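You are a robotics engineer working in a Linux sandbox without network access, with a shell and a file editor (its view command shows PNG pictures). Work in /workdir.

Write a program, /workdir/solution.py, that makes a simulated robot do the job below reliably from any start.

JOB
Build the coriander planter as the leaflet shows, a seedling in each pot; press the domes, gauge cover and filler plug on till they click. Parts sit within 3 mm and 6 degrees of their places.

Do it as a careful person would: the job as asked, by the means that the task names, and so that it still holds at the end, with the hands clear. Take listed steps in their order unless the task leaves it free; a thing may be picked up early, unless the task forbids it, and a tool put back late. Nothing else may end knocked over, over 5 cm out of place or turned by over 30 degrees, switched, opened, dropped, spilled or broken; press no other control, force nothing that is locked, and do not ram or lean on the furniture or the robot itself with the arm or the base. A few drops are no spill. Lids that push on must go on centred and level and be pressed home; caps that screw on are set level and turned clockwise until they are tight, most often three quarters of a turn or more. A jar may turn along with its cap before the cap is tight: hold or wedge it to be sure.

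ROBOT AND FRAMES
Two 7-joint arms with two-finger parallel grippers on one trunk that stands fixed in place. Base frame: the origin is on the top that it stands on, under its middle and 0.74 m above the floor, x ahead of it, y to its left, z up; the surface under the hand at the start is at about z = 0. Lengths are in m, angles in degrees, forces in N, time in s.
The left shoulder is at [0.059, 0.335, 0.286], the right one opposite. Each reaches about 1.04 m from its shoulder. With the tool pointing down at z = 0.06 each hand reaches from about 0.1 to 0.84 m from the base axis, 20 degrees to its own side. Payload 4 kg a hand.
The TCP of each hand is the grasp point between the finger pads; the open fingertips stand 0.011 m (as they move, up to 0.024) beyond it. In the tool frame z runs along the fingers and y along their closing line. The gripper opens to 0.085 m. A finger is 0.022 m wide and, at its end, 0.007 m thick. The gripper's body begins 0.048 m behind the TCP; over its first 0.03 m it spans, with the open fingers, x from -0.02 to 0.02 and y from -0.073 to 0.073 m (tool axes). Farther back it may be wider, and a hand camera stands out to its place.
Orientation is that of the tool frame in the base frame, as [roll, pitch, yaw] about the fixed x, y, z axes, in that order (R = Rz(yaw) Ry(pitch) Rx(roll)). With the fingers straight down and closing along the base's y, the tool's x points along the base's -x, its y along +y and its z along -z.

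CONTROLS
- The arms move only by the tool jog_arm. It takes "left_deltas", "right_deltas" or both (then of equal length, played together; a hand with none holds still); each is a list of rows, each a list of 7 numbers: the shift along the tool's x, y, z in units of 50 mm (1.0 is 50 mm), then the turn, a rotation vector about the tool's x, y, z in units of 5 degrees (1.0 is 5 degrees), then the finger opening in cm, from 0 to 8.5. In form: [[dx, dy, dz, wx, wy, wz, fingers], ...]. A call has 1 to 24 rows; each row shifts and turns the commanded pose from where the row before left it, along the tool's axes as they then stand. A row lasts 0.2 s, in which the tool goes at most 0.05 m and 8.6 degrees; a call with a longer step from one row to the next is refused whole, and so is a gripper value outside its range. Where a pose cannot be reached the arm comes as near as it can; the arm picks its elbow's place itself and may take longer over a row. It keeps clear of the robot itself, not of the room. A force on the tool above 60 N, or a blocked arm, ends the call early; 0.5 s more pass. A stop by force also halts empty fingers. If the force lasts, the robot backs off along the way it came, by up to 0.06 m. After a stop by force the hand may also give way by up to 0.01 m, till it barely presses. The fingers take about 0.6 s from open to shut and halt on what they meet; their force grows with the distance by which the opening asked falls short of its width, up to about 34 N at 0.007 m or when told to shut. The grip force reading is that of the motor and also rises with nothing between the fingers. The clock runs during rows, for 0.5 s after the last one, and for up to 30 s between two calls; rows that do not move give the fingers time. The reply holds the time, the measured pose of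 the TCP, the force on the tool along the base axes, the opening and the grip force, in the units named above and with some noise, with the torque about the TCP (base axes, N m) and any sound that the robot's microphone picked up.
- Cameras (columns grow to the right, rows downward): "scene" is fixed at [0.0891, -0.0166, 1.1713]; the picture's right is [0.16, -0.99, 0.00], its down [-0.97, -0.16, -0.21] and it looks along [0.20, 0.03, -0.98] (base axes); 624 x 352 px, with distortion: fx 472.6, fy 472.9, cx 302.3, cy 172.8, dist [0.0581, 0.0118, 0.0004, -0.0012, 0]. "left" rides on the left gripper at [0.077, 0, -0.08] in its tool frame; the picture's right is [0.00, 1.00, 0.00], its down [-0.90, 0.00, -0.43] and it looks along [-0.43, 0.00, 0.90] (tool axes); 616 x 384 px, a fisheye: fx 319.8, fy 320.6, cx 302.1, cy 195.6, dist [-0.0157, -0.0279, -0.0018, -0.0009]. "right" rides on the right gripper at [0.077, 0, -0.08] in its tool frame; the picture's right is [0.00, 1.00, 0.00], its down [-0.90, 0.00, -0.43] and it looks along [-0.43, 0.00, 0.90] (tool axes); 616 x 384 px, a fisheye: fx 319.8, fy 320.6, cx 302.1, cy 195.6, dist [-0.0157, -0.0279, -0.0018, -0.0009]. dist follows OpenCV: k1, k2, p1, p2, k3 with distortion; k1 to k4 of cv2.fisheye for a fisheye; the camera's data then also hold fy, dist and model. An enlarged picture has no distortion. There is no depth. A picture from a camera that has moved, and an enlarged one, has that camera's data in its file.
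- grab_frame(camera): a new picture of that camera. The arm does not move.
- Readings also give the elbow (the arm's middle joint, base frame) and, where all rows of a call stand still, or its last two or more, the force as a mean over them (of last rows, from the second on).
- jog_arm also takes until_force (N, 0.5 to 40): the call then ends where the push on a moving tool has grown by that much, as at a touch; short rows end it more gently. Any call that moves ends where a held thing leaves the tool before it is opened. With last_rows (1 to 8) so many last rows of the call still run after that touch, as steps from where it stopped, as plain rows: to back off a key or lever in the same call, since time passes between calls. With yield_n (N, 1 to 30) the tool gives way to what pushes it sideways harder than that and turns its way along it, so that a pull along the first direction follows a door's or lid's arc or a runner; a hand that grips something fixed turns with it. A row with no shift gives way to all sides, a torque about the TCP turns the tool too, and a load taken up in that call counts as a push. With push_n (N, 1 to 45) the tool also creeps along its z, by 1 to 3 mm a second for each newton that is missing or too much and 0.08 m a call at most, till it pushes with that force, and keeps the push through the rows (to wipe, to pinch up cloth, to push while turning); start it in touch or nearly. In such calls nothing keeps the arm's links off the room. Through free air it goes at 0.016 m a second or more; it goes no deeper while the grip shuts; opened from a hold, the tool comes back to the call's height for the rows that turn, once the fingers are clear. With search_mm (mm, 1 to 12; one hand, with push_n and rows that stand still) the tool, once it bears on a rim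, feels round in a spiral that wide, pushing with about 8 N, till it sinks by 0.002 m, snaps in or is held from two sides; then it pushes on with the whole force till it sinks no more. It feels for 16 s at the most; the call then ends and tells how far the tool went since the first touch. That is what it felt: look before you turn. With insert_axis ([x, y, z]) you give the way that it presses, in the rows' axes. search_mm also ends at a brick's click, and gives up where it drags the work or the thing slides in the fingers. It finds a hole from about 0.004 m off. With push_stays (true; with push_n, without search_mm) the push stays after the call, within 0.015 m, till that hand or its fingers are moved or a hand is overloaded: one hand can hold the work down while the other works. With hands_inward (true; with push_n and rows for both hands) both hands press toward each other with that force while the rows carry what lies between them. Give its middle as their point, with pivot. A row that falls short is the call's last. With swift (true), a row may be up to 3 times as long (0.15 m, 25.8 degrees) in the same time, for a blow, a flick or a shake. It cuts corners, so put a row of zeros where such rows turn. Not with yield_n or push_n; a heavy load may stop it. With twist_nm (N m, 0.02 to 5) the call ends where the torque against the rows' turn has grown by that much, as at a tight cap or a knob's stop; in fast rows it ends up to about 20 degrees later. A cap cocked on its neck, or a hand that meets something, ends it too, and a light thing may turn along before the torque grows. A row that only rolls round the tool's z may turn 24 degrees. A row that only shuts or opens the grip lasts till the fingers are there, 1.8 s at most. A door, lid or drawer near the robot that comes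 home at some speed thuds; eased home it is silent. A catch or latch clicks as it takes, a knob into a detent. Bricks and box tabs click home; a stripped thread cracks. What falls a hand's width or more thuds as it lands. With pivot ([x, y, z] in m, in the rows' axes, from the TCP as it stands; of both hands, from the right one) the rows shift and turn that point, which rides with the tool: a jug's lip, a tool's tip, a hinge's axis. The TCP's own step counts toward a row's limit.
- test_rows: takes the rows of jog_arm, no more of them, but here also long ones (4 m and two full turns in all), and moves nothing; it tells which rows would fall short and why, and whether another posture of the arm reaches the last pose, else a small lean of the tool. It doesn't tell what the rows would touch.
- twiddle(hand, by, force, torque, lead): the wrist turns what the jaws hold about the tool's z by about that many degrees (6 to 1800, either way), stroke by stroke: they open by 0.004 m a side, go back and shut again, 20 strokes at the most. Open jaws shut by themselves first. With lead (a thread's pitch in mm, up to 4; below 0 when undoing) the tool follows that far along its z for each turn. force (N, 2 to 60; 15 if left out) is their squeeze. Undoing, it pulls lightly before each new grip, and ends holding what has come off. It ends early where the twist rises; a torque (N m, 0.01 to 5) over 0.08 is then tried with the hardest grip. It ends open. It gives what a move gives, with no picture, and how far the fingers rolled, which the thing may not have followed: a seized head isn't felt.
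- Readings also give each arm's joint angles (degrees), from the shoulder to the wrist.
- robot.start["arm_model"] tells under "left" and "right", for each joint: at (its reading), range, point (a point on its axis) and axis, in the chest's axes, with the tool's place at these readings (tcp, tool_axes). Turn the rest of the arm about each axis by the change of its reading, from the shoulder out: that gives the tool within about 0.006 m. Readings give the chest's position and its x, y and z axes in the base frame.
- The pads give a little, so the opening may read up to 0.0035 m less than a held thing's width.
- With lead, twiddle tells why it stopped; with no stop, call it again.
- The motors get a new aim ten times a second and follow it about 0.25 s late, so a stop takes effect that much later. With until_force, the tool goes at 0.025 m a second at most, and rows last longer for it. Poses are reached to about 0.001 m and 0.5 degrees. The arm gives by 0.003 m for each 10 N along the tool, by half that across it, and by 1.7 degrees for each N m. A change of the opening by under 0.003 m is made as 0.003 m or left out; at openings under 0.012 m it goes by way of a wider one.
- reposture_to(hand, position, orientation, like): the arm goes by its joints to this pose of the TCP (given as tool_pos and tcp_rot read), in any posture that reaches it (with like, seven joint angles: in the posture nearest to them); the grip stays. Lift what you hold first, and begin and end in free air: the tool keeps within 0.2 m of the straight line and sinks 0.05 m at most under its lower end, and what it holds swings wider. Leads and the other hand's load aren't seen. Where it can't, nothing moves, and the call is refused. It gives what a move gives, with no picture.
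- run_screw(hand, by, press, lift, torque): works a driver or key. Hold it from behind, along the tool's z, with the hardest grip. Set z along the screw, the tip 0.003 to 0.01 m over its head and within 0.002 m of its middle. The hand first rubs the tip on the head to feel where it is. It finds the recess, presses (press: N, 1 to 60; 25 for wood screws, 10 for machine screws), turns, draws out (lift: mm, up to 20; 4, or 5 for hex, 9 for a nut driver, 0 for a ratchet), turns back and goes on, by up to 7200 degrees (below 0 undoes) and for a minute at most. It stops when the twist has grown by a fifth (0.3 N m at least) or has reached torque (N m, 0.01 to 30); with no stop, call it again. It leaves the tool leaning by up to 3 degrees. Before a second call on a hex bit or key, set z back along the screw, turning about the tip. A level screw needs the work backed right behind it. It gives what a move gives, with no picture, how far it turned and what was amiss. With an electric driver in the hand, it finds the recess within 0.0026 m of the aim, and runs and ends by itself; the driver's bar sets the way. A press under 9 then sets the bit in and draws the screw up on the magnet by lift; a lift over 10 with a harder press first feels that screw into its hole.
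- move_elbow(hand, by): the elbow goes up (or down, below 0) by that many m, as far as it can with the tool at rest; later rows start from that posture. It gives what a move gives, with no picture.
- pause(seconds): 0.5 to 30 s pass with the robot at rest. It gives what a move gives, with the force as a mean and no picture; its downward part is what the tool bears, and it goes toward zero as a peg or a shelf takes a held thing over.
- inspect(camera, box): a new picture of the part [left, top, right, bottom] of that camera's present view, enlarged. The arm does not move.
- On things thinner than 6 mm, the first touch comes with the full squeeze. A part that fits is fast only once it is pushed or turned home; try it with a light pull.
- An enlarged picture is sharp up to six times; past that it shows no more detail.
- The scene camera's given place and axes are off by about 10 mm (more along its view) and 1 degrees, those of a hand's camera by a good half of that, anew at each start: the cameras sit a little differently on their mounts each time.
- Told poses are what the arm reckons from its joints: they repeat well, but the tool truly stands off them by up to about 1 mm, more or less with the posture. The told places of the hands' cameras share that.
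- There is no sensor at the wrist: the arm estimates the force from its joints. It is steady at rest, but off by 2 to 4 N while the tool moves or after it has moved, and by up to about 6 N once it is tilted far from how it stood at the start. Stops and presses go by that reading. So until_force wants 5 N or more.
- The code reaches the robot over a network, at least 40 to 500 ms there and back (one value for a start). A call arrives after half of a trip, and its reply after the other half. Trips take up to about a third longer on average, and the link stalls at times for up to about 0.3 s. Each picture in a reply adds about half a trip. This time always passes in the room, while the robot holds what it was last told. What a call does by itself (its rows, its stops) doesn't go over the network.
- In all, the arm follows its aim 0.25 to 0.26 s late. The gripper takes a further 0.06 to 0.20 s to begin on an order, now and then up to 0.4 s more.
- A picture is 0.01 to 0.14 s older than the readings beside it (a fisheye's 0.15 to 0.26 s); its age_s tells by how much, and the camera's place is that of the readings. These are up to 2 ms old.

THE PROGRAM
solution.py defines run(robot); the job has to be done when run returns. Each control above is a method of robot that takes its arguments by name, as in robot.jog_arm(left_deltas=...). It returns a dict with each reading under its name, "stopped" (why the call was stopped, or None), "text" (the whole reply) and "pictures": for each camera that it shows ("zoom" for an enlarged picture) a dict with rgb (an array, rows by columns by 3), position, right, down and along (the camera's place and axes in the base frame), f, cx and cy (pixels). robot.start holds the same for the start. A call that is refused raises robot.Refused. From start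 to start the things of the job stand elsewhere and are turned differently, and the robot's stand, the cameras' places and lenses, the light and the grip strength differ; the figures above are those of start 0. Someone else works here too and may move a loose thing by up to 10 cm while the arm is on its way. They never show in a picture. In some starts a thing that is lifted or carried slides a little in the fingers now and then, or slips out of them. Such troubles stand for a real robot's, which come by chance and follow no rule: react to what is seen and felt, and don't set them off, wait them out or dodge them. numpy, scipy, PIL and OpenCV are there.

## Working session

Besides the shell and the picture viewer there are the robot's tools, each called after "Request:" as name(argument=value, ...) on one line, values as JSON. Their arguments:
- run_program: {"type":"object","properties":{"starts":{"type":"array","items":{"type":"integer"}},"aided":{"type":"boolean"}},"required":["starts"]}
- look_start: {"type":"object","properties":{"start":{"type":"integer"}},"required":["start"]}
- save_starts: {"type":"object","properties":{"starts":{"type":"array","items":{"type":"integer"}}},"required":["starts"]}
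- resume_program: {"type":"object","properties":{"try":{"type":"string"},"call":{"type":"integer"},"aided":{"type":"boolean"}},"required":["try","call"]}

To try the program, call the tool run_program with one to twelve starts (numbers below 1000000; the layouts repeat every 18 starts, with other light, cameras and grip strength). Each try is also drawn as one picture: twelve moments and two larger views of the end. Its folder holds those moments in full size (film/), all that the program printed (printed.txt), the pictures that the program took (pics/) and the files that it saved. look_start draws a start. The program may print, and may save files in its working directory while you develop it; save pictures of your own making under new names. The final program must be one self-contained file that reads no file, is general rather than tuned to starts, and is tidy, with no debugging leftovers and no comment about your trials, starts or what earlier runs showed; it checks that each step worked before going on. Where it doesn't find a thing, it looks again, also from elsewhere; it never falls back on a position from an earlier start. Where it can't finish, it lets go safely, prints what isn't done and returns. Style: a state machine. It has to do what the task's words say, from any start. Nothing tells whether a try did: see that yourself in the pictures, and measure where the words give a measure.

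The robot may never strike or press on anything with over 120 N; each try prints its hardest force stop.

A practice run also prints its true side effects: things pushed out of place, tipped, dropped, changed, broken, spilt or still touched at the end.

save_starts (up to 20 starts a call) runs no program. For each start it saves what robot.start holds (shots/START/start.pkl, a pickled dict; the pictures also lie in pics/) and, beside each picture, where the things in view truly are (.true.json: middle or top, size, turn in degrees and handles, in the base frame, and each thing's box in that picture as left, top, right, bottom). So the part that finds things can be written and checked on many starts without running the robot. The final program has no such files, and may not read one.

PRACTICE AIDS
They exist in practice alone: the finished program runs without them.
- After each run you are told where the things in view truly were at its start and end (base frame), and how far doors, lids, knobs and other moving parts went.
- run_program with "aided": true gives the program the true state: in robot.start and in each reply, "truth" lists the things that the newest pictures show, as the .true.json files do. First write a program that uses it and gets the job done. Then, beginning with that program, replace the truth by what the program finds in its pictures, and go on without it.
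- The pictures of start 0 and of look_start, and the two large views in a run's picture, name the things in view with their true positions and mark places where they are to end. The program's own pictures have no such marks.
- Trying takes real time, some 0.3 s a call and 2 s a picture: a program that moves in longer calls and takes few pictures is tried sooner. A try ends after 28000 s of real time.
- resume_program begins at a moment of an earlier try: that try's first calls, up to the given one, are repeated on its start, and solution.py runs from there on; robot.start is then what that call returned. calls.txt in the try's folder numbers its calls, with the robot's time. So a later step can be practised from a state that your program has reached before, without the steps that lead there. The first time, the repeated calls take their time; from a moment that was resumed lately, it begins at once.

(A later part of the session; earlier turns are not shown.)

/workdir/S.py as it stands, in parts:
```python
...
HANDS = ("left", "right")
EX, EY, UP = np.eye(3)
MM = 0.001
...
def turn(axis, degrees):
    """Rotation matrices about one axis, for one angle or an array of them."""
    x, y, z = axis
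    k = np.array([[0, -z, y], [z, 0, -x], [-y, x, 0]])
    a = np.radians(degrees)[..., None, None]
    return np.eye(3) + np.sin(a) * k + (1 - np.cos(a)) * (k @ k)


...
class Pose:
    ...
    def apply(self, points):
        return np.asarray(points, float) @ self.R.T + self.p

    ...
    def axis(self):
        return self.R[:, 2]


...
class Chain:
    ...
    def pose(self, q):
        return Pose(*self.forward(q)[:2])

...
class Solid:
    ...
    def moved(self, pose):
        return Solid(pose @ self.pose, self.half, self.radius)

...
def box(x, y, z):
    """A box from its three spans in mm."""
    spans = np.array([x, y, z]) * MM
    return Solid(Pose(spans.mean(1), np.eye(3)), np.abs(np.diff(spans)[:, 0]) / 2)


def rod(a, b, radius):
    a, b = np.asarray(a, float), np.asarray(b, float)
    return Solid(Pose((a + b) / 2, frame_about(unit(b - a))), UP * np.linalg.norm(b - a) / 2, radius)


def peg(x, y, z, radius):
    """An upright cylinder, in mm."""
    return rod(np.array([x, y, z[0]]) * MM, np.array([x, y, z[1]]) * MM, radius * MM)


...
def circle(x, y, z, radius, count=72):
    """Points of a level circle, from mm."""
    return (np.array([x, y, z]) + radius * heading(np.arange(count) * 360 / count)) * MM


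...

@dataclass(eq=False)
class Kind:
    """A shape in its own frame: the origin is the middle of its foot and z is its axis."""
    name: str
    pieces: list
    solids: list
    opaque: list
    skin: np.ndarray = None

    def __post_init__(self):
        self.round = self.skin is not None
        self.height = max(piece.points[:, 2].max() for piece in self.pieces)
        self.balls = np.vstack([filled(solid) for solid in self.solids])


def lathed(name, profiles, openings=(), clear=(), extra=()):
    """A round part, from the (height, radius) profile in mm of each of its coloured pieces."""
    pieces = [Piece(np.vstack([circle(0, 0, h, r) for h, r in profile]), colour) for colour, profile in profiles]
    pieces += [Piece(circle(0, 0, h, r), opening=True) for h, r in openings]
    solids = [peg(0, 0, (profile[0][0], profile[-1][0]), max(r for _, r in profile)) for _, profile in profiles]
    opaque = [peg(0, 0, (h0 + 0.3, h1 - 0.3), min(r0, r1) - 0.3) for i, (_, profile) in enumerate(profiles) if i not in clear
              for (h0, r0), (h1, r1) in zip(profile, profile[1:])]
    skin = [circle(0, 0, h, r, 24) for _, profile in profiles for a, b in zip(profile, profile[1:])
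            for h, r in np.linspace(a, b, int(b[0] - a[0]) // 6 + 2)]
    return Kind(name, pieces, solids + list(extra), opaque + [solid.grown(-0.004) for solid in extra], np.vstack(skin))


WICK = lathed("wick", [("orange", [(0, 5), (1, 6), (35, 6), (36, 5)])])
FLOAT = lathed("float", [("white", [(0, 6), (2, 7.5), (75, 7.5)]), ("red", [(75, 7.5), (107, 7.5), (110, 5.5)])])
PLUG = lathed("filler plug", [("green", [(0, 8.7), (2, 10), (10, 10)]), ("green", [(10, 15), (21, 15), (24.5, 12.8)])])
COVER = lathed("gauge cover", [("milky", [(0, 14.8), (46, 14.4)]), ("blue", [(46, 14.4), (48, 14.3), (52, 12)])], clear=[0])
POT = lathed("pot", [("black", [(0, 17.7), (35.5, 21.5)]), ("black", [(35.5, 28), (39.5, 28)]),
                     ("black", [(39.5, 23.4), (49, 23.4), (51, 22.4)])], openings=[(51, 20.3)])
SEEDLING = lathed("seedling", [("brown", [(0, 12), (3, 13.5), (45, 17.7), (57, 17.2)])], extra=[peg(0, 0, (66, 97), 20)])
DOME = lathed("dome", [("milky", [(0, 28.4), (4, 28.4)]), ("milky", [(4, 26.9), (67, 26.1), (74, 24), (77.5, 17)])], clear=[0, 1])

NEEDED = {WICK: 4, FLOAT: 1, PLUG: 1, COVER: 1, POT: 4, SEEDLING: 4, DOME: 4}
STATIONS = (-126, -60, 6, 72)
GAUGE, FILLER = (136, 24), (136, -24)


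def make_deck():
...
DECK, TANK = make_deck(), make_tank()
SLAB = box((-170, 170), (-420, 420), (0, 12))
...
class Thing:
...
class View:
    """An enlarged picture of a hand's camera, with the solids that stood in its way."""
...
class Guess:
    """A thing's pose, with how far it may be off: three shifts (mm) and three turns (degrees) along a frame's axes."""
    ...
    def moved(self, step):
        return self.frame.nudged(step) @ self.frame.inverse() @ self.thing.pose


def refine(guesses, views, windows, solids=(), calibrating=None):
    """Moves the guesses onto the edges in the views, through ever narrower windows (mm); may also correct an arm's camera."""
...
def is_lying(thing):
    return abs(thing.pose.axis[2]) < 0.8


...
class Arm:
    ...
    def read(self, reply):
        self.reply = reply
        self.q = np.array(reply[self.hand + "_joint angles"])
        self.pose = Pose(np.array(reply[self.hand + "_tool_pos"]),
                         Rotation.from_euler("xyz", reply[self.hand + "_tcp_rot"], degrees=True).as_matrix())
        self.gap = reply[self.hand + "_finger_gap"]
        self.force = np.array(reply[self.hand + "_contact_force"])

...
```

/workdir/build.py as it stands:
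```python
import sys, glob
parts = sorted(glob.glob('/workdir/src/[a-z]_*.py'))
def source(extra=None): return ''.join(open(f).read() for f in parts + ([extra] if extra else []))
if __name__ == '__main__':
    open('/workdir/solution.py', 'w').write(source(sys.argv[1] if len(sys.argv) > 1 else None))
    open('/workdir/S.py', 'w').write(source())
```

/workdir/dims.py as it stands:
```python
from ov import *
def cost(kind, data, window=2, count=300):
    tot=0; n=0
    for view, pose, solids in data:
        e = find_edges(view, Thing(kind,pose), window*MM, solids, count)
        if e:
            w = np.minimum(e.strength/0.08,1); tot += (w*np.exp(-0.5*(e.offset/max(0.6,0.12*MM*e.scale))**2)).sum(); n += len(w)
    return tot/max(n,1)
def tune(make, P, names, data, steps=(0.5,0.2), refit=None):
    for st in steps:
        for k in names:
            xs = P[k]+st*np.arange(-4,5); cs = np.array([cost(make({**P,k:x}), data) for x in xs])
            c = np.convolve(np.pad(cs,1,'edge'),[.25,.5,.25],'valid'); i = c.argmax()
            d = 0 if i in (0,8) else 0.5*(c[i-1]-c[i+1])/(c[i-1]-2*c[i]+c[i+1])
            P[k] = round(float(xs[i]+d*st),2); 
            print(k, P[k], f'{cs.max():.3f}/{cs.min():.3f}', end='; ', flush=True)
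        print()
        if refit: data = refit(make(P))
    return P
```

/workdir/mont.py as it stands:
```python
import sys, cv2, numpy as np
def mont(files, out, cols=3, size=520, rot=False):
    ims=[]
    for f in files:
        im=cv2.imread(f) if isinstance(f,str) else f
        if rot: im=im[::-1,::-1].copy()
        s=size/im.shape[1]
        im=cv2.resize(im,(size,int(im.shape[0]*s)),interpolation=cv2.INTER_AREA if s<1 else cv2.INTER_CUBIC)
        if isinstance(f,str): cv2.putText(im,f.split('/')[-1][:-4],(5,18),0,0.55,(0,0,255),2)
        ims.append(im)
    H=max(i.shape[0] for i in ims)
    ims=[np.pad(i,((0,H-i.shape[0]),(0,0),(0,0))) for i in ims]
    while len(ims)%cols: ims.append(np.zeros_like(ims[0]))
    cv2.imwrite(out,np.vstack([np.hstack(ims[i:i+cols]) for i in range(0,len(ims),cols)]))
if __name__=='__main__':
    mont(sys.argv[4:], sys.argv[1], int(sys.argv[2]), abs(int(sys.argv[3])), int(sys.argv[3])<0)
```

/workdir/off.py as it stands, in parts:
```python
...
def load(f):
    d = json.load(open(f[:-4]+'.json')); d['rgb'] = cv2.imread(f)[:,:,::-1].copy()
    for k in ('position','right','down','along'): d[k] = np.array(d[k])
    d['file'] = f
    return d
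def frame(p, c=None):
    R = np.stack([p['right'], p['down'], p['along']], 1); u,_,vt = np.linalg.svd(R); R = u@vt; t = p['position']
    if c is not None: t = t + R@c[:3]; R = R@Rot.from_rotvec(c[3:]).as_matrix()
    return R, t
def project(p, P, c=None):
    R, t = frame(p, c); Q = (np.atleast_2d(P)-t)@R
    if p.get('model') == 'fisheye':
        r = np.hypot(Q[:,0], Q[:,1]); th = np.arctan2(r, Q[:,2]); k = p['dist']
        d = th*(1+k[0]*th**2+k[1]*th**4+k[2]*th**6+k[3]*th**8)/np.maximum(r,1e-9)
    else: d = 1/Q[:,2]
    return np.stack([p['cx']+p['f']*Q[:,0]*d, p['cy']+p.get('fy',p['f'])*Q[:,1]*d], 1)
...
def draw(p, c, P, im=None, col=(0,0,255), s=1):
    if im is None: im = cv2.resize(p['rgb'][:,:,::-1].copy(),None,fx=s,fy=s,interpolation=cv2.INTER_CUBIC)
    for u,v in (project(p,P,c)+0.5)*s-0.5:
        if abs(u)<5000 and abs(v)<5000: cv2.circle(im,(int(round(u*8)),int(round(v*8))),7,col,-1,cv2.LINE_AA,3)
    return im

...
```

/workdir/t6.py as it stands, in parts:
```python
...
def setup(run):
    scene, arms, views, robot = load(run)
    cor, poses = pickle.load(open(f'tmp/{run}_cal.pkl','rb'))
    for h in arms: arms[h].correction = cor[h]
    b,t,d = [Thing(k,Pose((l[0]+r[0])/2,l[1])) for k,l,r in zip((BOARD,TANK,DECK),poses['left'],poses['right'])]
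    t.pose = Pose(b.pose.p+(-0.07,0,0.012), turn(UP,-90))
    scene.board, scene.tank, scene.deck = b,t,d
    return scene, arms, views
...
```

```bash
cd /workdir && export OMP_NUM_THREADS=1 OPENBLAS_NUM_THREADS=1 && ls runs/006_start5/pics | grep png | tr '\n' ' '; cat off.py | head -60; python3 -c "
import pickle; print(pickle.load(open('cal5.pkl','rb')))"; python3 mont.py tmp/a.png 8 250 runs/006_start5/pics/*zoom*.png
```

```text
000_left.png 000_right.png 000_scene.png 003_zoom.png 006_zoom.png 008_zoom.png 011_zoom.png 013_zoom.png 015_zoom.png 018_zoom.png 021_zoom.png 023_zoom.png 026_zoom.png 028_zoom.png 032_zoom.png 035_zoom.png 037_zoom.png 040_zoom.png 042_zoom.png 045_zoom.png 047_zoom.png 050_zoom.png 052_zoom.png 054_zoom.png 059_zoom.png 063_zoom.png 067_zoom.png 070_zoom.png 074_zoom.png 077_zoom.png import json, glob, cv2, numpy as np
from scipy.spatial.transform import Rotation as Rot
from scipy.optimize import least_squares
def load(f):
    d = json.load(open(f[:-4]+'.json')); d['rgb'] = cv2.imread(f)[:,:,::-1].copy()
    for k in ('position','right','down','along'): d[k] = np.array(d[k])
    d['file'] = f
    return d
def frame(p, c=None):
    R = np.stack([p['right'], p['down'], p['along']], 1); u,_,vt = np.linalg.svd(R); R = u@vt; t = p['position']
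    if c is not None: t = t + R@c[:3]; R = R@Rot.from_rotvec(c[3:]).as_matrix()
    return R, t
def project(p, P, c=None):
    R, t = frame(p, c); Q = (np.atleast_2d(P)-t)@R
    if p.get('model') == 'fisheye':
        r = np.hypot(Q[:,0], Q[:,1]); th = np.arctan2(r, Q[:,2]); k = p['dist']
        d = th*(1+k[0]*th**2+k[1]*th**4+k[2]*th**6+k[3]*th**8)/np.maximum(r,1e-9)
    else: d = 1/Q[:,2]
    return np.stack([p['cx']+p['f']*Q[:,0]*d, p['cy']+p.get('fy',p['f'])*Q[:,1]*d], 1)
def rays(p, uv, c=None):
    R, t = frame(p, c); uv = np.atleast_2d(uv).astype(float)
    x = (uv[:,0]-p['cx'])/p['f']; y = (uv[:,1]-p['cy'])/p.get('fy',p['f'])
    if p.get('model') == 'fisheye':
        rd = np.hypot(x,y); th = rd.copy(); k = p['dist']
        for _ in range(10): th = rd/(1+k[0]*th**2+k[1]*th**4+k[2]*th**6+k[3]*th**8)
        s = np.sin(th)/np.maximum(rd,1e-9); D = np.stack([x*s,y*s,np.cos(th)],1)
    else: D = np.stack([x,y,np.ones_like(x)],1); D /= np.linalg.norm(D,axis=1)[:,None]
    return t, D@R.T
def onz(p, uv, z, c=None):
    t, D = rays(p, uv, c); return t + D*((z-t[2])/D[:,2])[:,None]
def tri(obs, c=None):
    A = np.zeros((3,3)); b = np.zeros(3)
    for p, uv in obs:
        t, D = rays(p, uv, c); M = np.eye(3)-np.outer(D[0],D[0]); A += M; b += M@t
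    return np.linalg.solve(A,b)

def edges(p, uv, n, w, pol=0, img=None):
    """strongest edge along normals"""
    img = p['rgb'].astype(np.float32) if img is None else img
    s = np.arange(-w-1, w+1.01, 0.5)
    t = np.stack([-n[:,1], n[:,0]], 1); V = 0
    for o in (-1.5, 0, 1.5):
        X = uv[:,None,:] + s[None,:,None]*n[:,None,:] + o*t[:,None,:]
        V = V + cv2.remap(img, X[...,0].astype(np.float32), X[...,1].astype(np.float32), cv2.INTER_LINEAR, borderMode=cv2.BORDER_REPLICATE)/3
    G = (V[:,4:]-V[:,:-4])/2; s = s[2:-2]
    if G.ndim == 3: G = np.linalg.norm(G,axis=2) if np.all(pol==0) else G.sum(2)*np.reshape(pol,(-1,1))
    else: G = np.abs(G) if np.all(pol==0) else G*np.reshape(pol,(-1,1))
    i = np.clip(G.argmax(1), 1, len(s)-2); k = np.arange(len(i))
    a,b,c = G[k,i-1],G[k,i],G[k,i+1]
    d = np.clip(0.5*(a-c)/np.minimum(a-2*b+c,-1e-6),-1,1)
    H,W = img.shape[:2]
    ok = (uv[:,0]>w)&(uv[:,1]>w)&(uv[:,0]<W-w)&(uv[:,1]<H-w)
    return s[i]+0.5*d, b*ok
def fit(model, x0, ws=(15,8,4,2.5,2.5), thr=4, verbose=True):
    """model(x) -> list of (pic, calib, P, P2, pol): P2 is a little along the tangent"""
    x = np.array(x0, float)
    for w in ws:
        T = []
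        for p,c,P,P2,pol in model(x):
            uv = project(p,P,c); t = project(p,P2,c)-uv; t /= np.linalg.norm(t,axis=1)[:,None]+1e-12
{'left': array([-0.00149755,  0.00348732, -0.00555218,  0.00332777,  0.0049984 ,
        0.00803008]), 'right': array([ 0.00202863, -0.00417249,  0.00919959, -0.00175981, -0.00169748,
        0.00068858])}
```

View /workdir/tmp/a.png

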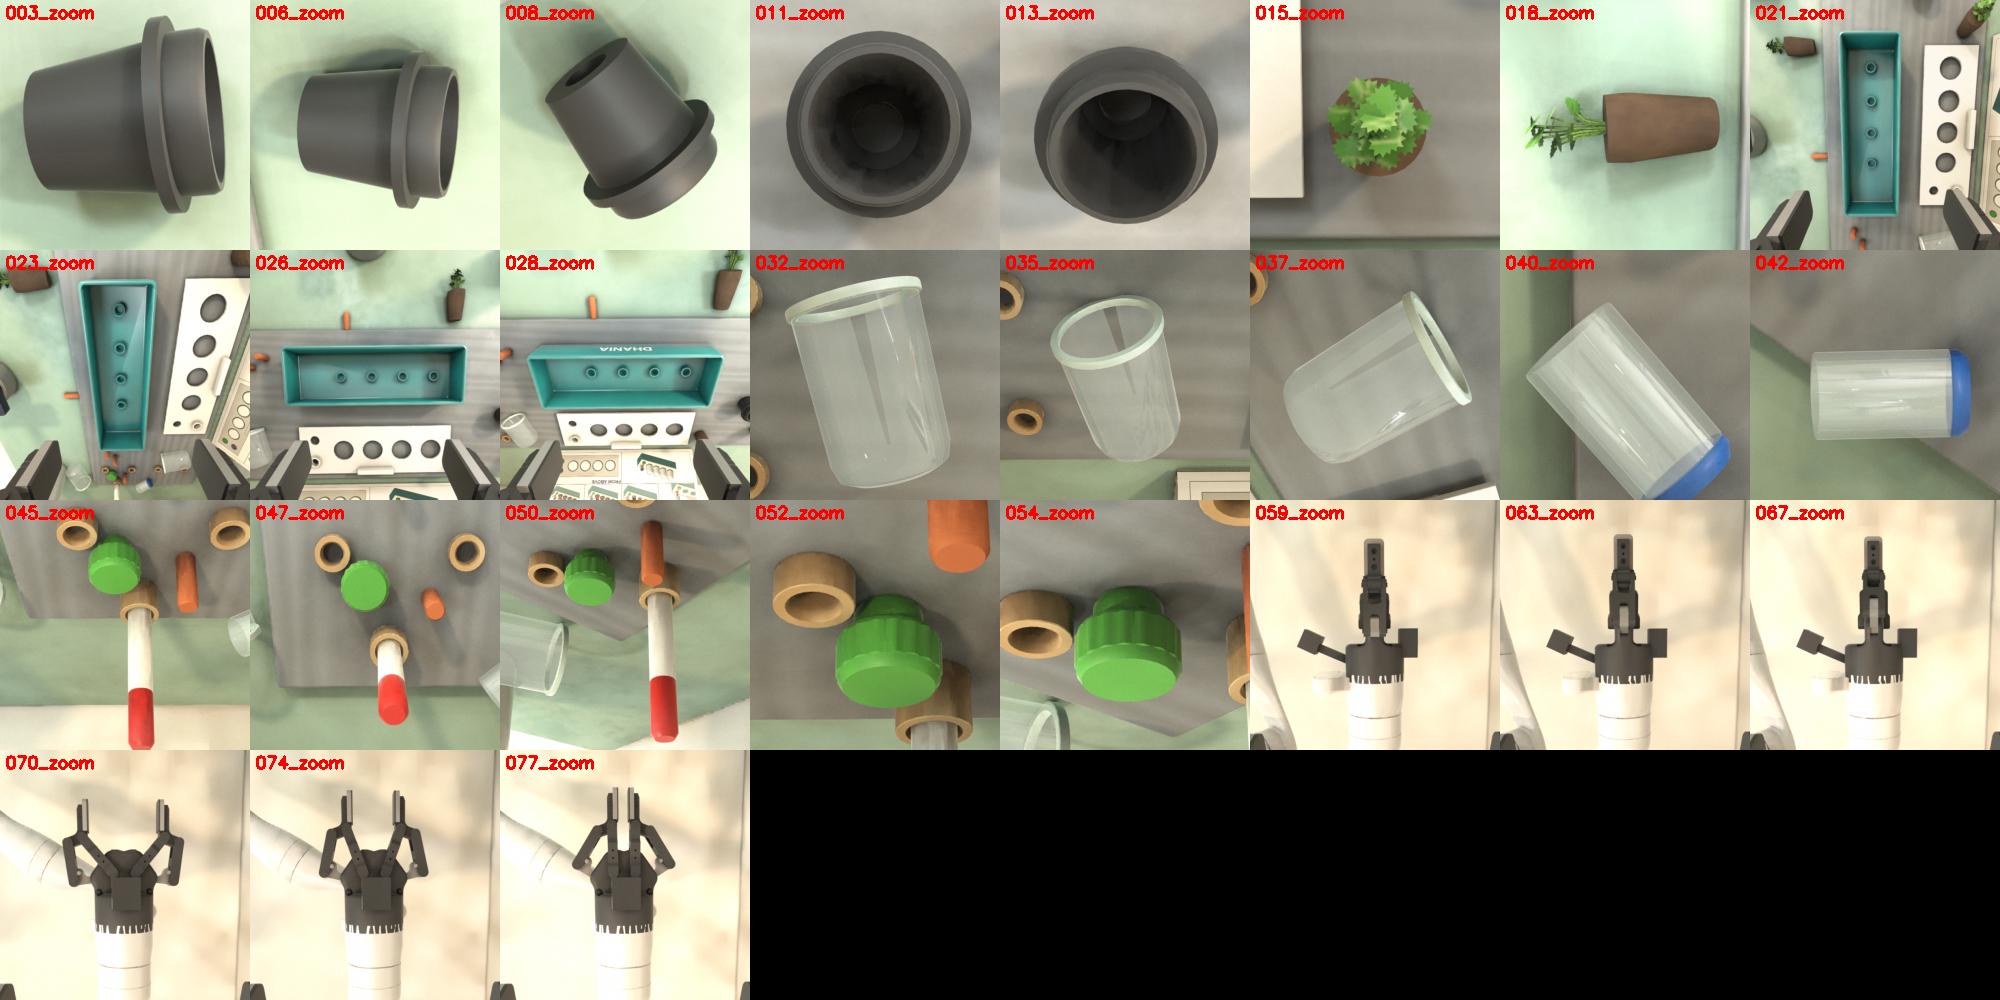

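```bash
cd /workdir && export OMP_NUM_THREADS=1 OPENBLAS_NUM_THREADS=1 && cat > t10.py <<'EOF'
from dims import *
from t9 import crop
import off, sys
cal = pickle.load(open('cal5.pkl','rb'))
class A: pass
arms={h:A() for h in HANDS}
for h in HANDS: arms[h].correction=cal[h]
def V(n):
    p=off.load(f'runs/006_start5/pics/{n:03d}_zoom.png'); v=View(p, arms['left' if n<30 else 'right'], []); v.rgb=p['rgb']; return v
parts=pickle.load(open('tmp/008_start5_parts.pkl','rb'))
def start(kind, views):
    c=[Thing(kind,Pose(p,R)) for n,p,R,s in parts if n==kind.name]
    return min(c,key=lambda t: np.linalg.norm(views[0].project(t.middle)-308))
def job(make,P,names,groups):
    data=[]; things=[]
    for ns,init in groups:
        vs=[V(n) for n in ns]; things.append([vs, init or start(make(P),vs)])
    def refit(kind):
        data=[]
        for g in things:
            th=Thing(kind,g[1].pose)
            for w in ((6,4,3),(2,1.2,0.8)):
                lev=Pose(th.middle,np.eye(3))
                th,=refine([Guess(th,lev,(10,10,3,5,5,10) if is_lying(th) else (10,10,3,0.5,0.5,0))],g[0],w)
            g[1]=th; data+=[(v,th.pose,[]) for v in g[0]]
            print('  pose',(th.middle*1000).round(1),th.pose.axis.round(3), 'low %.1f'%(th.pose.apply(kind.skin)[:,2].min()*1000))
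        return data
    data=refit(make(P)); tune(make,P,names,data,(0.4,0.2,0.1),refit); print(P)
    ims=[]
    for vs,th in things:
        for v in vs:
            im=draw(v,[Thing(make(P),th.pose)],s=1.5); ims.append(im)
    return ims
w=sys.argv[1]
if w=='pot':
    mk=lambda P: lathed("pot", [("black", [(0, P['r0']), (P['h1'], P['r1'])]), ("black", [(P['h1'], P['rf']), (P['h2'], P['rf'])]),("black", [(P['h2'], P['rc']), (P['h3']-P['b'], P['rc']), (P['h3'], P['rt'])])], openings=[(P['h3'], P['ri'])])
    ims=job(mk,dict(r0=17.7,h1=35.5,r1=21.5,rf=28,h2=39.5,rc=23.4,h3=51,b=2,rt=22.4,ri=20.3),'r0 r1 h1 h2 rf rc h3 rt b ri'.split(),[((3,6,8),None),((11,13),None)])
if w=='dome':
    mk=lambda P: lathed("dome", [("milky", [(0, P['rf']), (P['h1'], P['rf'])]), ("milky", [(P['h1'], P['r0']), (P['h2'], P['r1']), (P['h3'], P['r2']), (P['h4'], P['r3'])])], clear=[0, 1],openings=[(0,P['ri'])])
    ims=job(mk,dict(rf=28.4,h1=4,r0=26.9,h2=67,r1=26.1,h3=74,r2=24,h4=77.5,r3=17,ri=24),'rf h1 r0 r1 h2 r2 h3 h4 r3 ri'.split(),[((32,35,37),None)])
if w=='cover':
    mk=lambda P: lathed("gauge cover", [("milky", [(0, P['r0']), (P['h1'], P['r1'])]), ("blue", [(P['h1'], P['r2']), (P['h2'], P['r2']), (P['h3'], P['r3'])])], clear=[0])
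    ims=job(mk,dict(r0=14.8,h1=46,r1=14.4,r2=14.4,h2=48,h3=52,r3=12),'r0 r1 h1 r2 h2 h3 r3'.split(),[((40,42),None)])
if w=='plug':
    mk=lambda P: lathed("filler plug", [("green", [(0, P['r0']), (P['h0'], P['r1']), (P['h1'], P['r1'])]), ("green", [(P['h1'], P['r2']), (P['h2'], P['r2']), (P['h3'], P['r3'])])])
    ims=job(mk,dict(r0=8.7,h0=2,r1=10,h1=10,r2=15,h2=21,h3=24.5,r3=12.8),'r2 h3 h2 r3 h1 r1 r0 h0'.split(),[((52,54,45,47,50),None)])
mont(ims,f'tmp/{w}.png',len(ims),500)
EOF
(for w in pot cover; do python3 t10.py $w; done > tmp/a.txt 2>&1 &); for w in dome plug; do python3 t10.py $w; done > tmp/b.txt 2>&1; sleep 3; grep -v '; ' tmp/a.txt tmp/b.txt -h; python3 mont.py tmp/a.png 1 1900 tmp/{pot,dome,plug}.png
```

```text
  pose [378.4 303.8  37.4] [ 0. -0.  1.] low 11.9
  pose [379.  306.1  37.9] [-0.001  0.001  1.   ] low 12.3
  pose [378.4 303.8  37.6] [ 0. -0.  1.] low 11.9
  pose [379.  306.2  37.8] [-0.001  0.     1.   ] low 12.1
  pose [378.4 303.8  37.6] [ 0. -0.  1.] low 11.9
  pose [379.  306.2  37.7] [-0.001 -0.001  1.   ] low 11.9
  pose [378.4 303.8  37.6] [ 0. -0.  1.] low 11.9
  pose [379.  306.2  37.6] [-0.    -0.001  1.   ] low 11.9
{'r0': 16.47, 'h1': 36.6, 'r1': 24.11, 'rf': 27.96, 'h2': 39.64, 'rc': 23.35, 'h3': 51.47, 'b': 1.04, 'rt': 21.6, 'ri': 20.32}
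  pose [ 360.9 -385.9   27.9] [0.736 0.675 0.039] low 12.1
  pose [ 360.9 -385.9   27.4] [0.742 0.67  0.017] low 12.0
  pose [ 361.  -386.    27.2] [0.743 0.669 0.022] low 11.5
  pose [ 361.  -386.1   27. ] [0.745 0.667 0.022] low 11.3
{'r0': 15.2, 'h1': 45.65, 'r1': 14.78, 'r2': 14.53, 'h2': 48.94, 'h3': 51.84, 'r3': 12.39}
  pose [ 443.  -246.4   37. ] [0.973 0.233 0.   ] low 8.6
  pose [ 443.  -246.4   36.8] [ 0.972  0.234 -0.   ] low 8.3
  pose [ 443.  -246.4   36.6] [ 0.972  0.233 -0.   ] low 8.3
  pose [ 443.1 -246.4   36.5] [ 0.973  0.233 -0.   ] low 8.2
{'rf': 28.36, 'h1': 4.09, 'r0': 27.11, 'h2': 67.15, 'r1': 26.33, 'h3': 74.07, 'r2': 24.39, 'h4': 77.63, 'r3': 16.55, 'ri': 24.72}
  pose [ 255.  -327.8   24.2] [-0.    -0.003  1.   ] low 11.9
  pose [ 255.  -327.7   24.3] [ 0.002 -0.003  1.   ] low 12.1
  pose [ 255.  -327.7   24.3] [ 0.003 -0.003  1.   ] low 12.0
  pose [ 255.  -327.7   24.2] [ 0.004 -0.004  1.   ] low 12.0
{'r0': 9.11, 'h0': 0.72, 'r1': 9.73, 'h1': 10.33, 'r2': 14.63, 'h2': 21.46, 'h3': 24.38, 'r3': 12.81}
```

View /workdir/tmp/a.png

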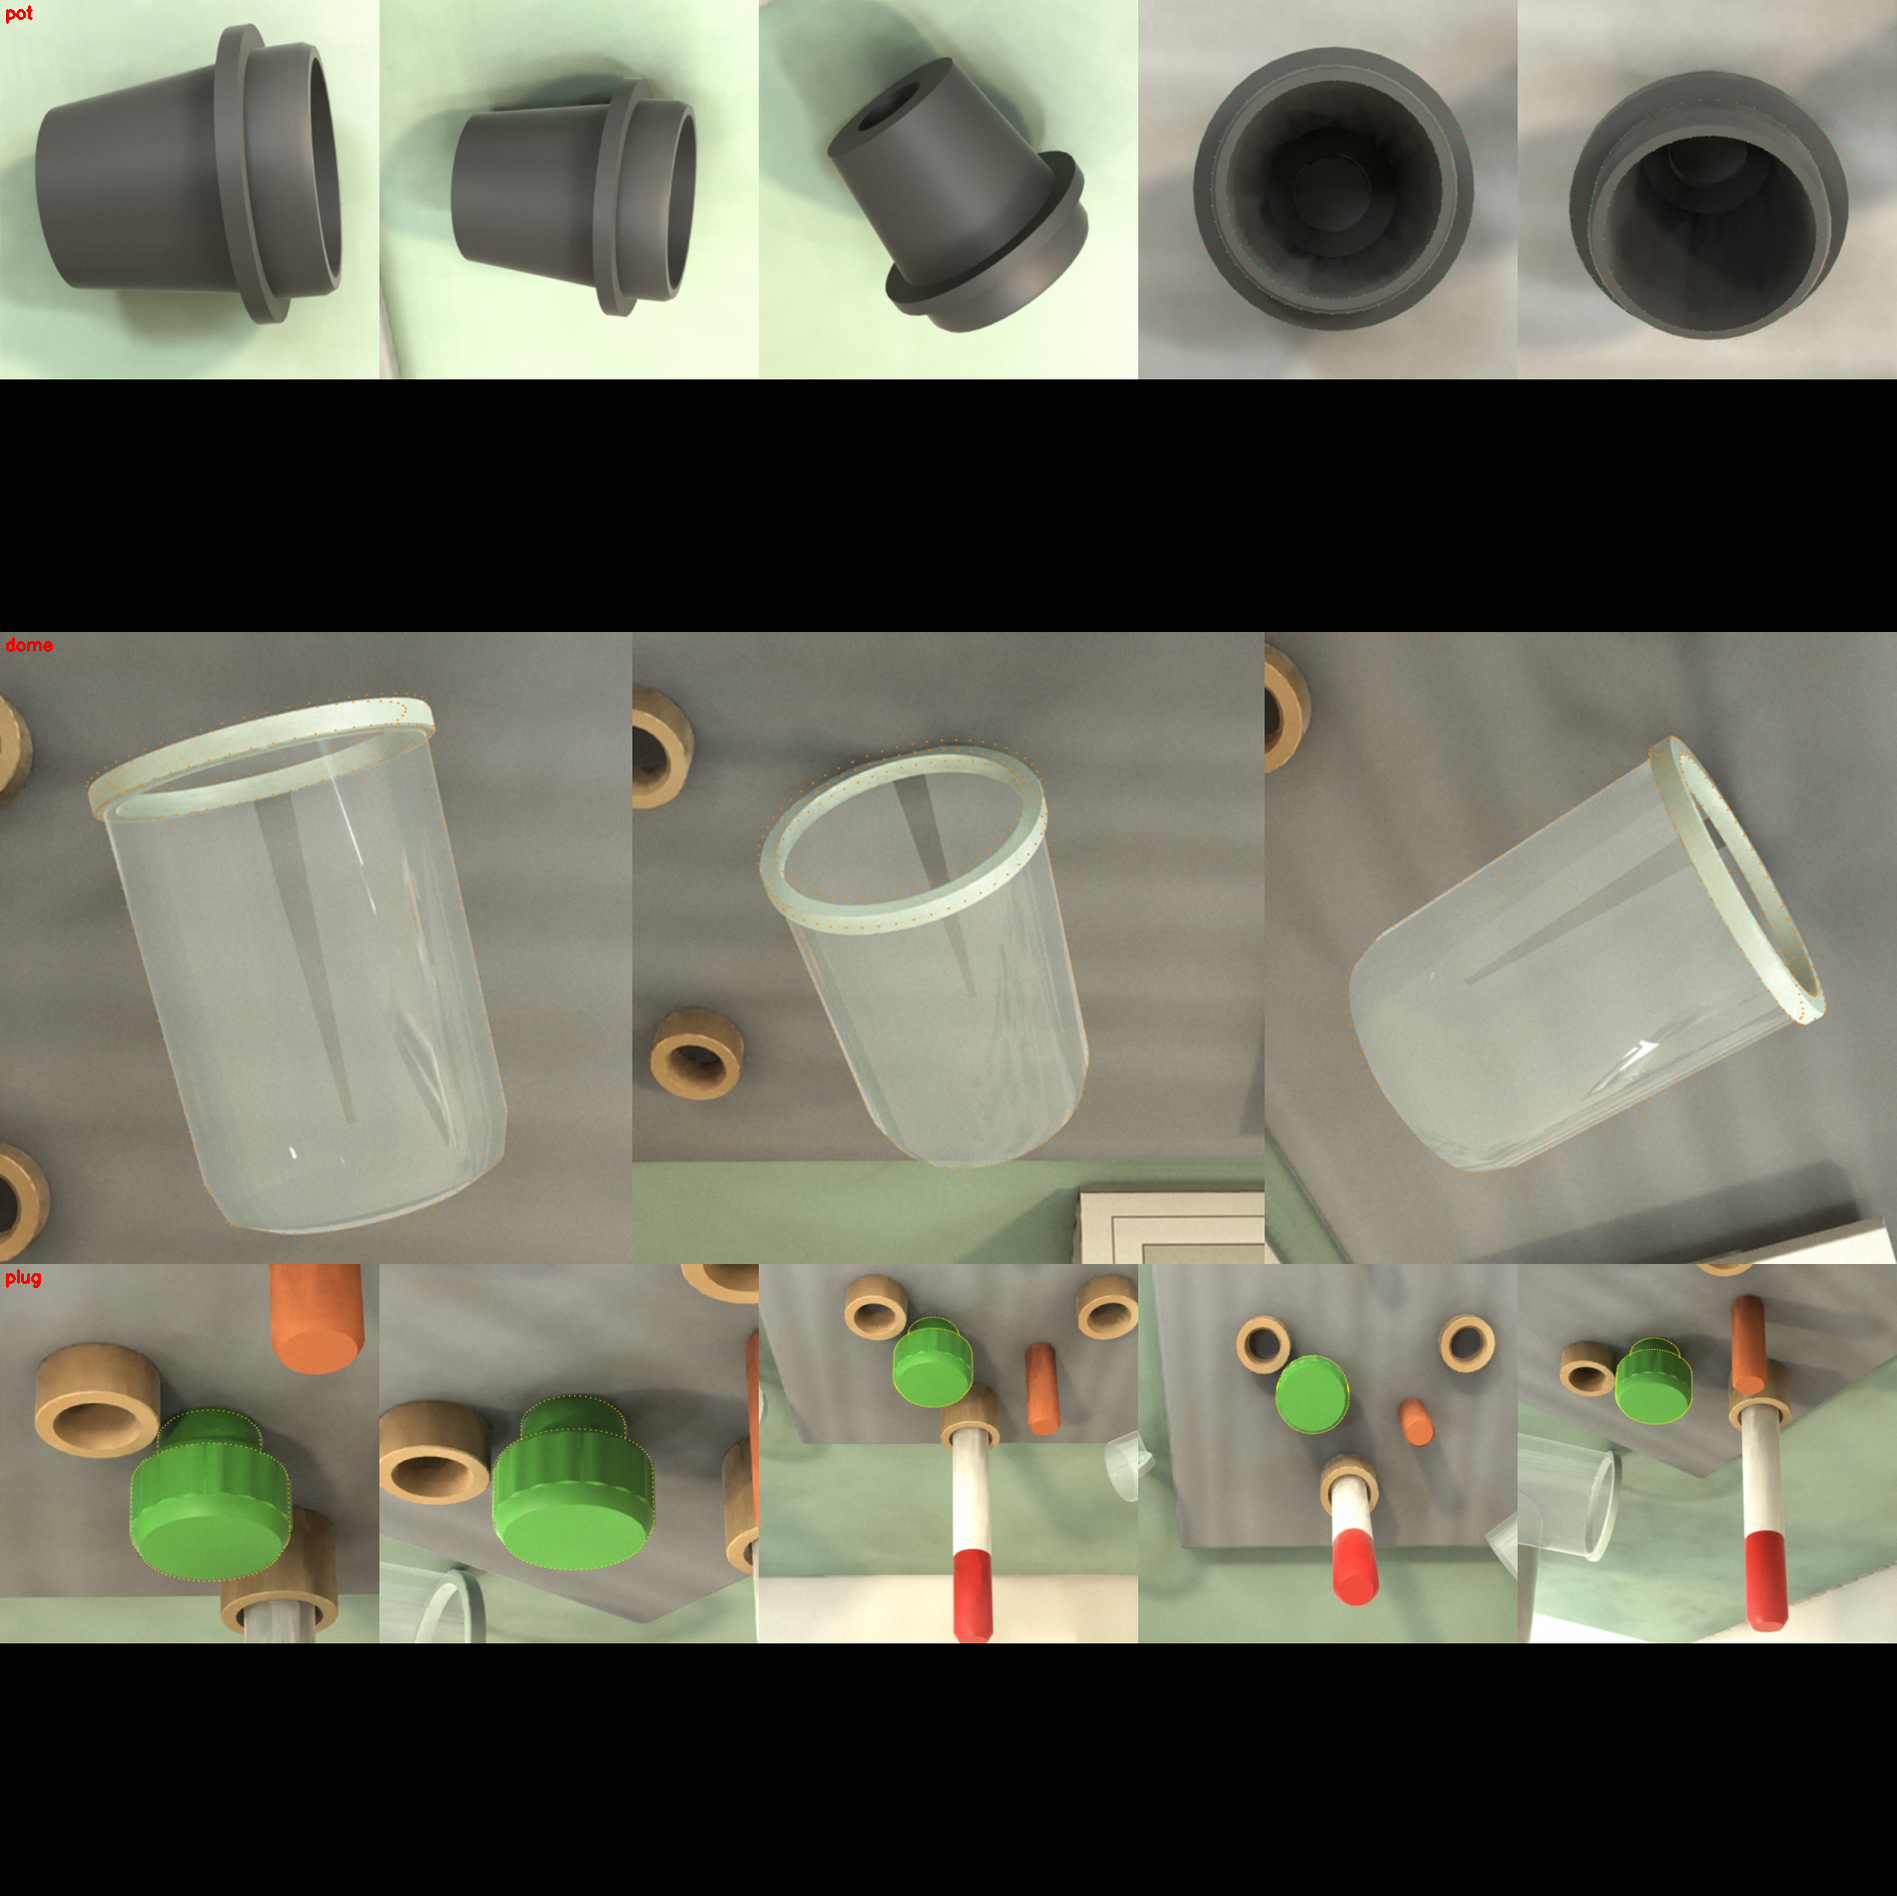

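```bash
cd /workdir && export OMP_NUM_THREADS=1 OPENBLAS_NUM_THREADS=1 && sed -i 's/keep = view.frames(placed, reach \/ 2 + 3) \& ~hidden(view.blockers + solids, placed, eye)/keep = view.frames(placed, reach \/ 2 + 3) \& ~hidden(view.blockers + solids, placed + 1.5 * MM * unit(eye - placed), eye)/' src/e_vision.py && python3 build.py && python3 t6.py 008_start5 && python3 - <<'EOF'
import pickle
for n,p,R,s in pickle.load(open('tmp/008_start5_parts.pkl','rb')):
    if n in('pot','seedling'): print(n,p.round(3),R[:,2].round(2))
EOF
sed -i 's/key=lambda t: np.linalg.norm(views\[0\].project(t.middle)-308))/key=lambda t: angle_between(t.middle-views[0].camera.p, views[0].camera.axis))/' t10.py; python3 t10.py pot | grep -v '; '; grep -h -o '"name": "plant[^}]*' shots/5/pics/*scene.true.json | cut -c1-150
```

```text
008_start5 17s 18
    wick 0.83U/2 0.71U/1 0.69L/5 0.63U/1  next 0.43 
    float 0.58U/2  next 0.30 
    filler plug 0.65U/?  next 0.33 
    gauge cover 0.77L/?  next 0.31 
    pot 0.89U/2 0.87L/3 0.86U/2 0.81L/2  next 0.43 
    seedling 0.90L/2 0.86U/3 0.83U/3  next 0.49 MISSING
    dome 0.85L/? 0.80L/2 0.66L/? 0.66L/5  next 0.41 
seedling [0.174 0.186 0.013] [-1.   -0.04  0.08]
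pot [0.378 0.304 0.012] [ 0. -0.  1.]
pot [0.426 0.464 0.018] [-0.1   0.97  0.22]
seedling [0.462 0.357 0.012] [ 0. -0.  1.]
pot [0.275 0.367 0.012] [-0. -0.  1.]
seedling [0.48  0.213 0.012] [ 0. -0.  1.]
pot [0.161 0.362 0.018] [-0.94 -0.26  0.23]
  pose [423.2 491.5  23.9] [-0.101  0.977  0.19 ] low -1.7
  pose [379.  306.1  37.9] [-0.001  0.001  1.   ] low 12.3
  pose [423.2 491.5  23.5] [-0.095  0.975  0.2  ] low -1.8
  pose [379.  306.2  37.8] [-0.001  0.     1.   ] low 12.3
  pose [423.1 491.4  23.6] [-0.095  0.974  0.204] low -1.7
  pose [378.9 306.2  37.9] [-0. -0.  1.] low 12.4
  pose [423.1 491.4  23.6] [-0.096  0.974  0.205] low -1.6
  pose [378.9 306.2  37.8] [ 0.    -0.001  1.   ] low 12.3
{'r0': 17.91, 'h1': 36.16, 'r1': 21.79, 'rf': 27.96, 'h2': 39.27, 'rc': 23.34, 'h3': 51.07, 'b': 1.06, 'rt': 19.89, 'ri': 20.32}
"name": "planter deck", "centre": [0.455, 0.015, 0.028], "size": [0.34, 0.11, 0.032], "yaw": -90.0, "tilt": 0, "foot_top_z": [0.012, 0.044], "box": [2
"name": "plant pot", "centre": [0.137, 0.357, 0.023], "size": [0.056, 0.053, 0.051], "yaw": -84.0, "tilt": 77, "foot_top_z": [-0.019, 0.066], "box": [
"name": "plant pot", "centre": [0.424, 0.491, 0.023], "size": [0.056, 0.053, 0.051], "yaw": -3.0, "tilt": 77, "foot_top_z": [-0.019, 0.066], "box": [1
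"name": "plant pot", "centre": [0.379, 0.306, 0.038], "size": [0.056, 0.053, 0.051], "yaw": 160.0, "tilt": 0, "foot_top_z": [0.012, 0.063], "box": [18
"name": "plant pot", "centre": [0.275, 0.369, 0.038], "size": [0.056, 0.053, 0.051], "yaw": 92.0, "tilt": 0, "foot_top_z": [0.012, 0.063], "box": [160
"name": "plant dome", "centre": [0.443, -0.248, 0.038], "size": [0.056, 0.053, 0.077], "yaw": 103.0, "tilt": 90, "foot_top_z": [0.012, 0.065], "box": 
"name": "plant dome", "centre": [0.148, -0.33, 0.026], "size": [0.056, 0.053, 0.077], "yaw": -160.0, "tilt": 91, "foot_top_z": [-0.009, 0.061], "box":
```

```bash
cd /workdir && export OMP_NUM_THREADS=1 OPENBLAS_NUM_THREADS=1 && cp -r src src_old1 && cp S.py S_old1.py && python3 - <<'EOF'
p='src/d_kinds.py'; s=open(p).read()
old=s[s.index('WICK = lathed'):s.index('STATIONS =')]
new='''WICK = lathed("wick", [("orange", [(0, 5), (1, 6), (35, 6), (36, 5)])])
FLOAT = lathed("float", [("white", [(0, 6), (2, 7.5), (75, 7.5)]), ("red", [(75, 7.5), (107, 7.5), (110, 5.5)])])
PLUG = lathed("filler plug", [("green", [(0, 9), (1, 9.7), (10, 9.7)]), ("green", [(10, 14.7), (21.4, 14.7), (24.3, 12.8)])])
COVER = lathed("gauge cover", [("milky", [(0, 15), (46, 14.6)]), ("blue", [(46, 14.5), (49, 14.5), (52, 12.4)])], clear=[0])
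POT = lathed("pot", [("black", [(0, 17.9), (36, 21.8)]), ("black", [(36, 28), (39.2, 28)]),
                     ("black", [(39.2, 23.35), (49.5, 23.35), (51, 22.3)])], openings=[(51, 20.3)])
SEEDLING = lathed("seedling", [("brown", [(0, 12), (3, 13.5), (45, 17.7), (57, 17.2)])], extra=[peg(0, 0, (66, 95), 19)])
DOME = lathed("dome", [("milky", [(0, 28.2), (4, 28.2)]), ("milky", [(4, 26.9), (67, 26.1), (73.7, 24.2), (77, 16.5)])], clear=[0, 1])

# The angle of a lying part's axis from the vertical, and the height of its middle.
LYING = {WICK: (90, 6 * MM), FLOAT: (90, 7.5 * MM), PLUG: (90, 14.5 * MM), COVER: (90, 14.3 * MM),
         POT: (77, 23 * MM), SEEDLING: (84, 15.7 * MM), DOME: (90.5, 26 * MM)}
FLAT_TOPPED = (POT, DOME, COVER, PLUG)
'''
s=s.replace(old,new)
old=s[s.index('@dataclass(eq=False)\nclass Thing'):]
new='''@dataclass(eq=False)
class Thing:
    """A kind at a pose, and how well the pictures bore it out."""
    kind: Kind
    pose: Pose
    belief: float = 0.0

    @property
    def middle(self):
        return self.pose.apply(UP * self.kind.height / 2)

    def solids(self):
        return [solid.moved(self.pose) for solid in self.kind.solids]

    def points(self):
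        return self.pose.apply(np.vstack([piece.points[::3] for piece in self.kind.pieces]))


# ---------------------------------------------------------------- the leaflet

@dataclass(eq=False)
class Seat:
    """A part's place on its host (mm); how far above it the fit begins, and the part is free to move sideways."""
    kind: Kind
    host: "Seat" = None
    place: tuple = (0, 0, 0)
    entry: float = 0
    free: float = 0
    clicks: bool = False
    part: Thing = None

    def pose(self, above=0):
        return self.host.part.pose @ Pose((np.array(self.place) + above * UP) * MM, np.eye(3))


def leaflet_seats():
    """The seats in the order of the leaflet's steps."""
    tank = Seat(TANK)
    wicks = [Seat(WICK, tank, (u, 0, 4), 13, 13) for u in STATIONS]
    deck = Seat(DECK, tank, (0, 0, 60), 8, 8)
    fittings = [Seat(FLOAT, deck, (*GAUGE, -56), 78, 78), Seat(PLUG, deck, (*FILLER, 2), 10, 10, True),
                Seat(COVER, deck, (*GAUGE, 12), 10, 42, True)]
    pots = [Seat(POT, deck, (u, 0, -24), 36, 36) for u in STATIONS]
    seedlings = [Seat(SEEDLING, pot, (0, 0, 4), 47, 47) for pot in pots]
    domes = [Seat(DOME, pot, (0, 0, 39.2), 12, 60, True) for pot in pots]
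    return [tank, *wicks, deck, *fittings, *pots, *seedlings, *domes]


# ---------------------------------------------------------------- the workplace

TABLE = box((-2000, 2000), (-2000, 2000), (-100, 0))
POST = [peg(0, 0, (0, 80), 46), box((-117, 68), (-32, 32), (70, 112)), rod((-0.015, 0, 0.11), (-0.165, 0.01, 0.72), 0.025)]
UNSEEN = [box((0, 2000), (-2000, 2000), (0, 130)), box((620, 2000), (-2000, 2000), (0, 280)),
          box((680, 2000), (-2000, 2000), (0, 2000)), box((-2000, 2000), (-2000, -585), (0, 2000))]

# These stand in the board's frame.
WALLS = [box((370, 2000), (-2000, 2000), (0, 2000)), box((-2000, 2000), (-2000, -600), (0, 2000))]
LEAFLET = [box((0, 60), (-220, 220), (0, 315)).moved(Pose(0.188 * EX, turn(EY, 29.5))), box((185, 372), (-220, 220), (0, 10))]
HOLDERS = [peg(x, -325, (12, 24), 10.5) for x in (-125, -44, 38, 119)] + [peg(-90, -385, (12, 32), 12.5)]
TABLE_TOP = (-0.4, -0.59), (0.36, 0.58)


class Scene:
    """What is known to be on the table."""

    def __init__(self):
        self.board, self.seats, self.loose = None, leaflet_seats(), []

    def fitted(self):
        return [seat.part for seat in self.seats if seat.part]

    def carrier(self):
        """The part of the planter that takes the next ones: the tank, and later the deck."""
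        return [part for part in self.fitted() if not part.kind.round][-1]

    def wanted(self, kind):
        return sum(seat.kind is kind and seat.part is None for seat in self.seats)

    def move_planter(self, by):
        for part in self.fitted():
            part.pose = by @ part.pose

    def on_board(self, solids):
        return [solid.moved(self.board.pose) for solid in solids]

    def floor(self):
        return [TABLE] + self.on_board([SLAB]) if self.board else []

    def standing(self, without=(), holders=True):
        """The solids of all that stands on the table."""
        if self.board is None:
            return UNSEEN + POST
        things = [thing for thing in self.fitted() + self.loose if thing not in without]
        return POST + self.on_board(WALLS + LEAFLET + HOLDERS * holders) + [solid for thing in things for solid in thing.solids()]

    def solids(self, without=()):
        return self.floor() + self.standing(without)

    def ground(self, points):
        """The height of what a part would rest on at each of the points."""
        z = np.zeros(points.shape[:-1])
        for thing in [self.board] + self.fitted() + self.loose:
            if not thing.kind.round:
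                local = thing.pose.local(points)
                inside = (np.abs(local[..., :2]) < thing.kind.pieces[0].points.max(0)[:2]).all(-1)
                z[inside] = thing.pose.p[2] + (0.004 if thing.kind is TANK else 0.012)
        return z
'''
s=s.replace(old,new)
open(p,'w').write(s)
EOF
cat room.py; python3 - <<'EOF'
import sys; sys.path.insert(0,'.')
from t6 import *
# leaflet side edges: overlay check
scene, arms, views = setup('008_start2')
L=[box((0, 60), (-220, 220), (0, 315)).moved(Pose(0.188 * EX, turn(EY, 29.5)))]
ims=[]
for v in (views[0],views[1],views[4],views[5]):
    im=draw(v,[])
    for y in (-0.22,0.22):
        P=np.array([[0.188+t*np.sin(np.radians(29.5)),y,t*np.cos(np.radians(29.5))] for t in np.linspace(0,0.315,30)])
        for u,w in v.project(scene.board.pose.apply(P)): cv2.circle(im,(int(u),int(w)),2,(0,0,255),-1)
        P=np.array([[x,y,0] for x in np.linspace(0.188,0.37,20)])
        for u,w in v.project(scene.board.pose.apply(P)): cv2.circle(im,(int(u),int(w)),2,(255,0,0),-1)
    P=np.array([[x,y,0] for x in (0.188,0.37,-0.4) for y in np.linspace(-0.6,0.6,80)]+[[x,y,0] for y in (-0.6,0.58) for x in np.linspace(-0.4,0.37,50)])
    for u,w in v.project(scene.board.pose.apply(P)): cv2.circle(im,(int(u),int(w)),2,(0,255,255),-1)
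    ims.append(im)
mont(ims,'tmp/a.png',4,480)
EOF
```

```text
from off import *
import pickle
from mont import mont
ims=[]
for s in (0,1,5,12,13,15,3,9):
    p=pickle.load(open(f'shots/{s}/start.pkl','rb'))['pictures']['scene']
    xs=np.arange(0.85,-0.25,-0.002); ys=np.arange(0.85,-0.95,-0.002)
    X,Y=np.meshgrid(xs,ys,indexing='ij'); P=np.stack([X.ravel(),Y.ravel(),0*X.ravel()],1)
    R,t=frame(p); K=np.array([[p['f'],0,p['cx']],[0,p['fy'],p['cy']],[0,0,1]])
    uv=cv2.projectPoints((P-t)@R,np.zeros(3),np.zeros(3),K,p['dist'])[0].reshape(len(xs),len(ys),2).astype(np.float32)
    im=cv2.remap(p['rgb'][:,:,::-1].copy(),uv[...,0],uv[...,1],cv2.INTER_LINEAR)
    for x in np.arange(-0.2,0.85,0.1):
        v=int((0.85-x)/0.002); cv2.line(im,(0,v),(900,v),(255,255,0) if abs(x)<0.01 else (90,90,90),1); cv2.putText(im,f'{x:.1f}',(0,v),0,0.45,(0,0,255),1)
    for y in np.arange(-0.9,0.85,0.1):
        u=int((0.85-y)/0.002); cv2.line(im,(u,0),(u,550),(255,255,0) if abs(y)<0.01 else (90,90,90),1); cv2.putText(im,f'{y:.1f}',(u,12),0,0.45,(0,0,255),1)
    cv2.putText(im,str(s),(40,50),0,1,(0,0,255),2)
    ims.append(im)
mont(ims,'tmp/a.png',2,900)
```

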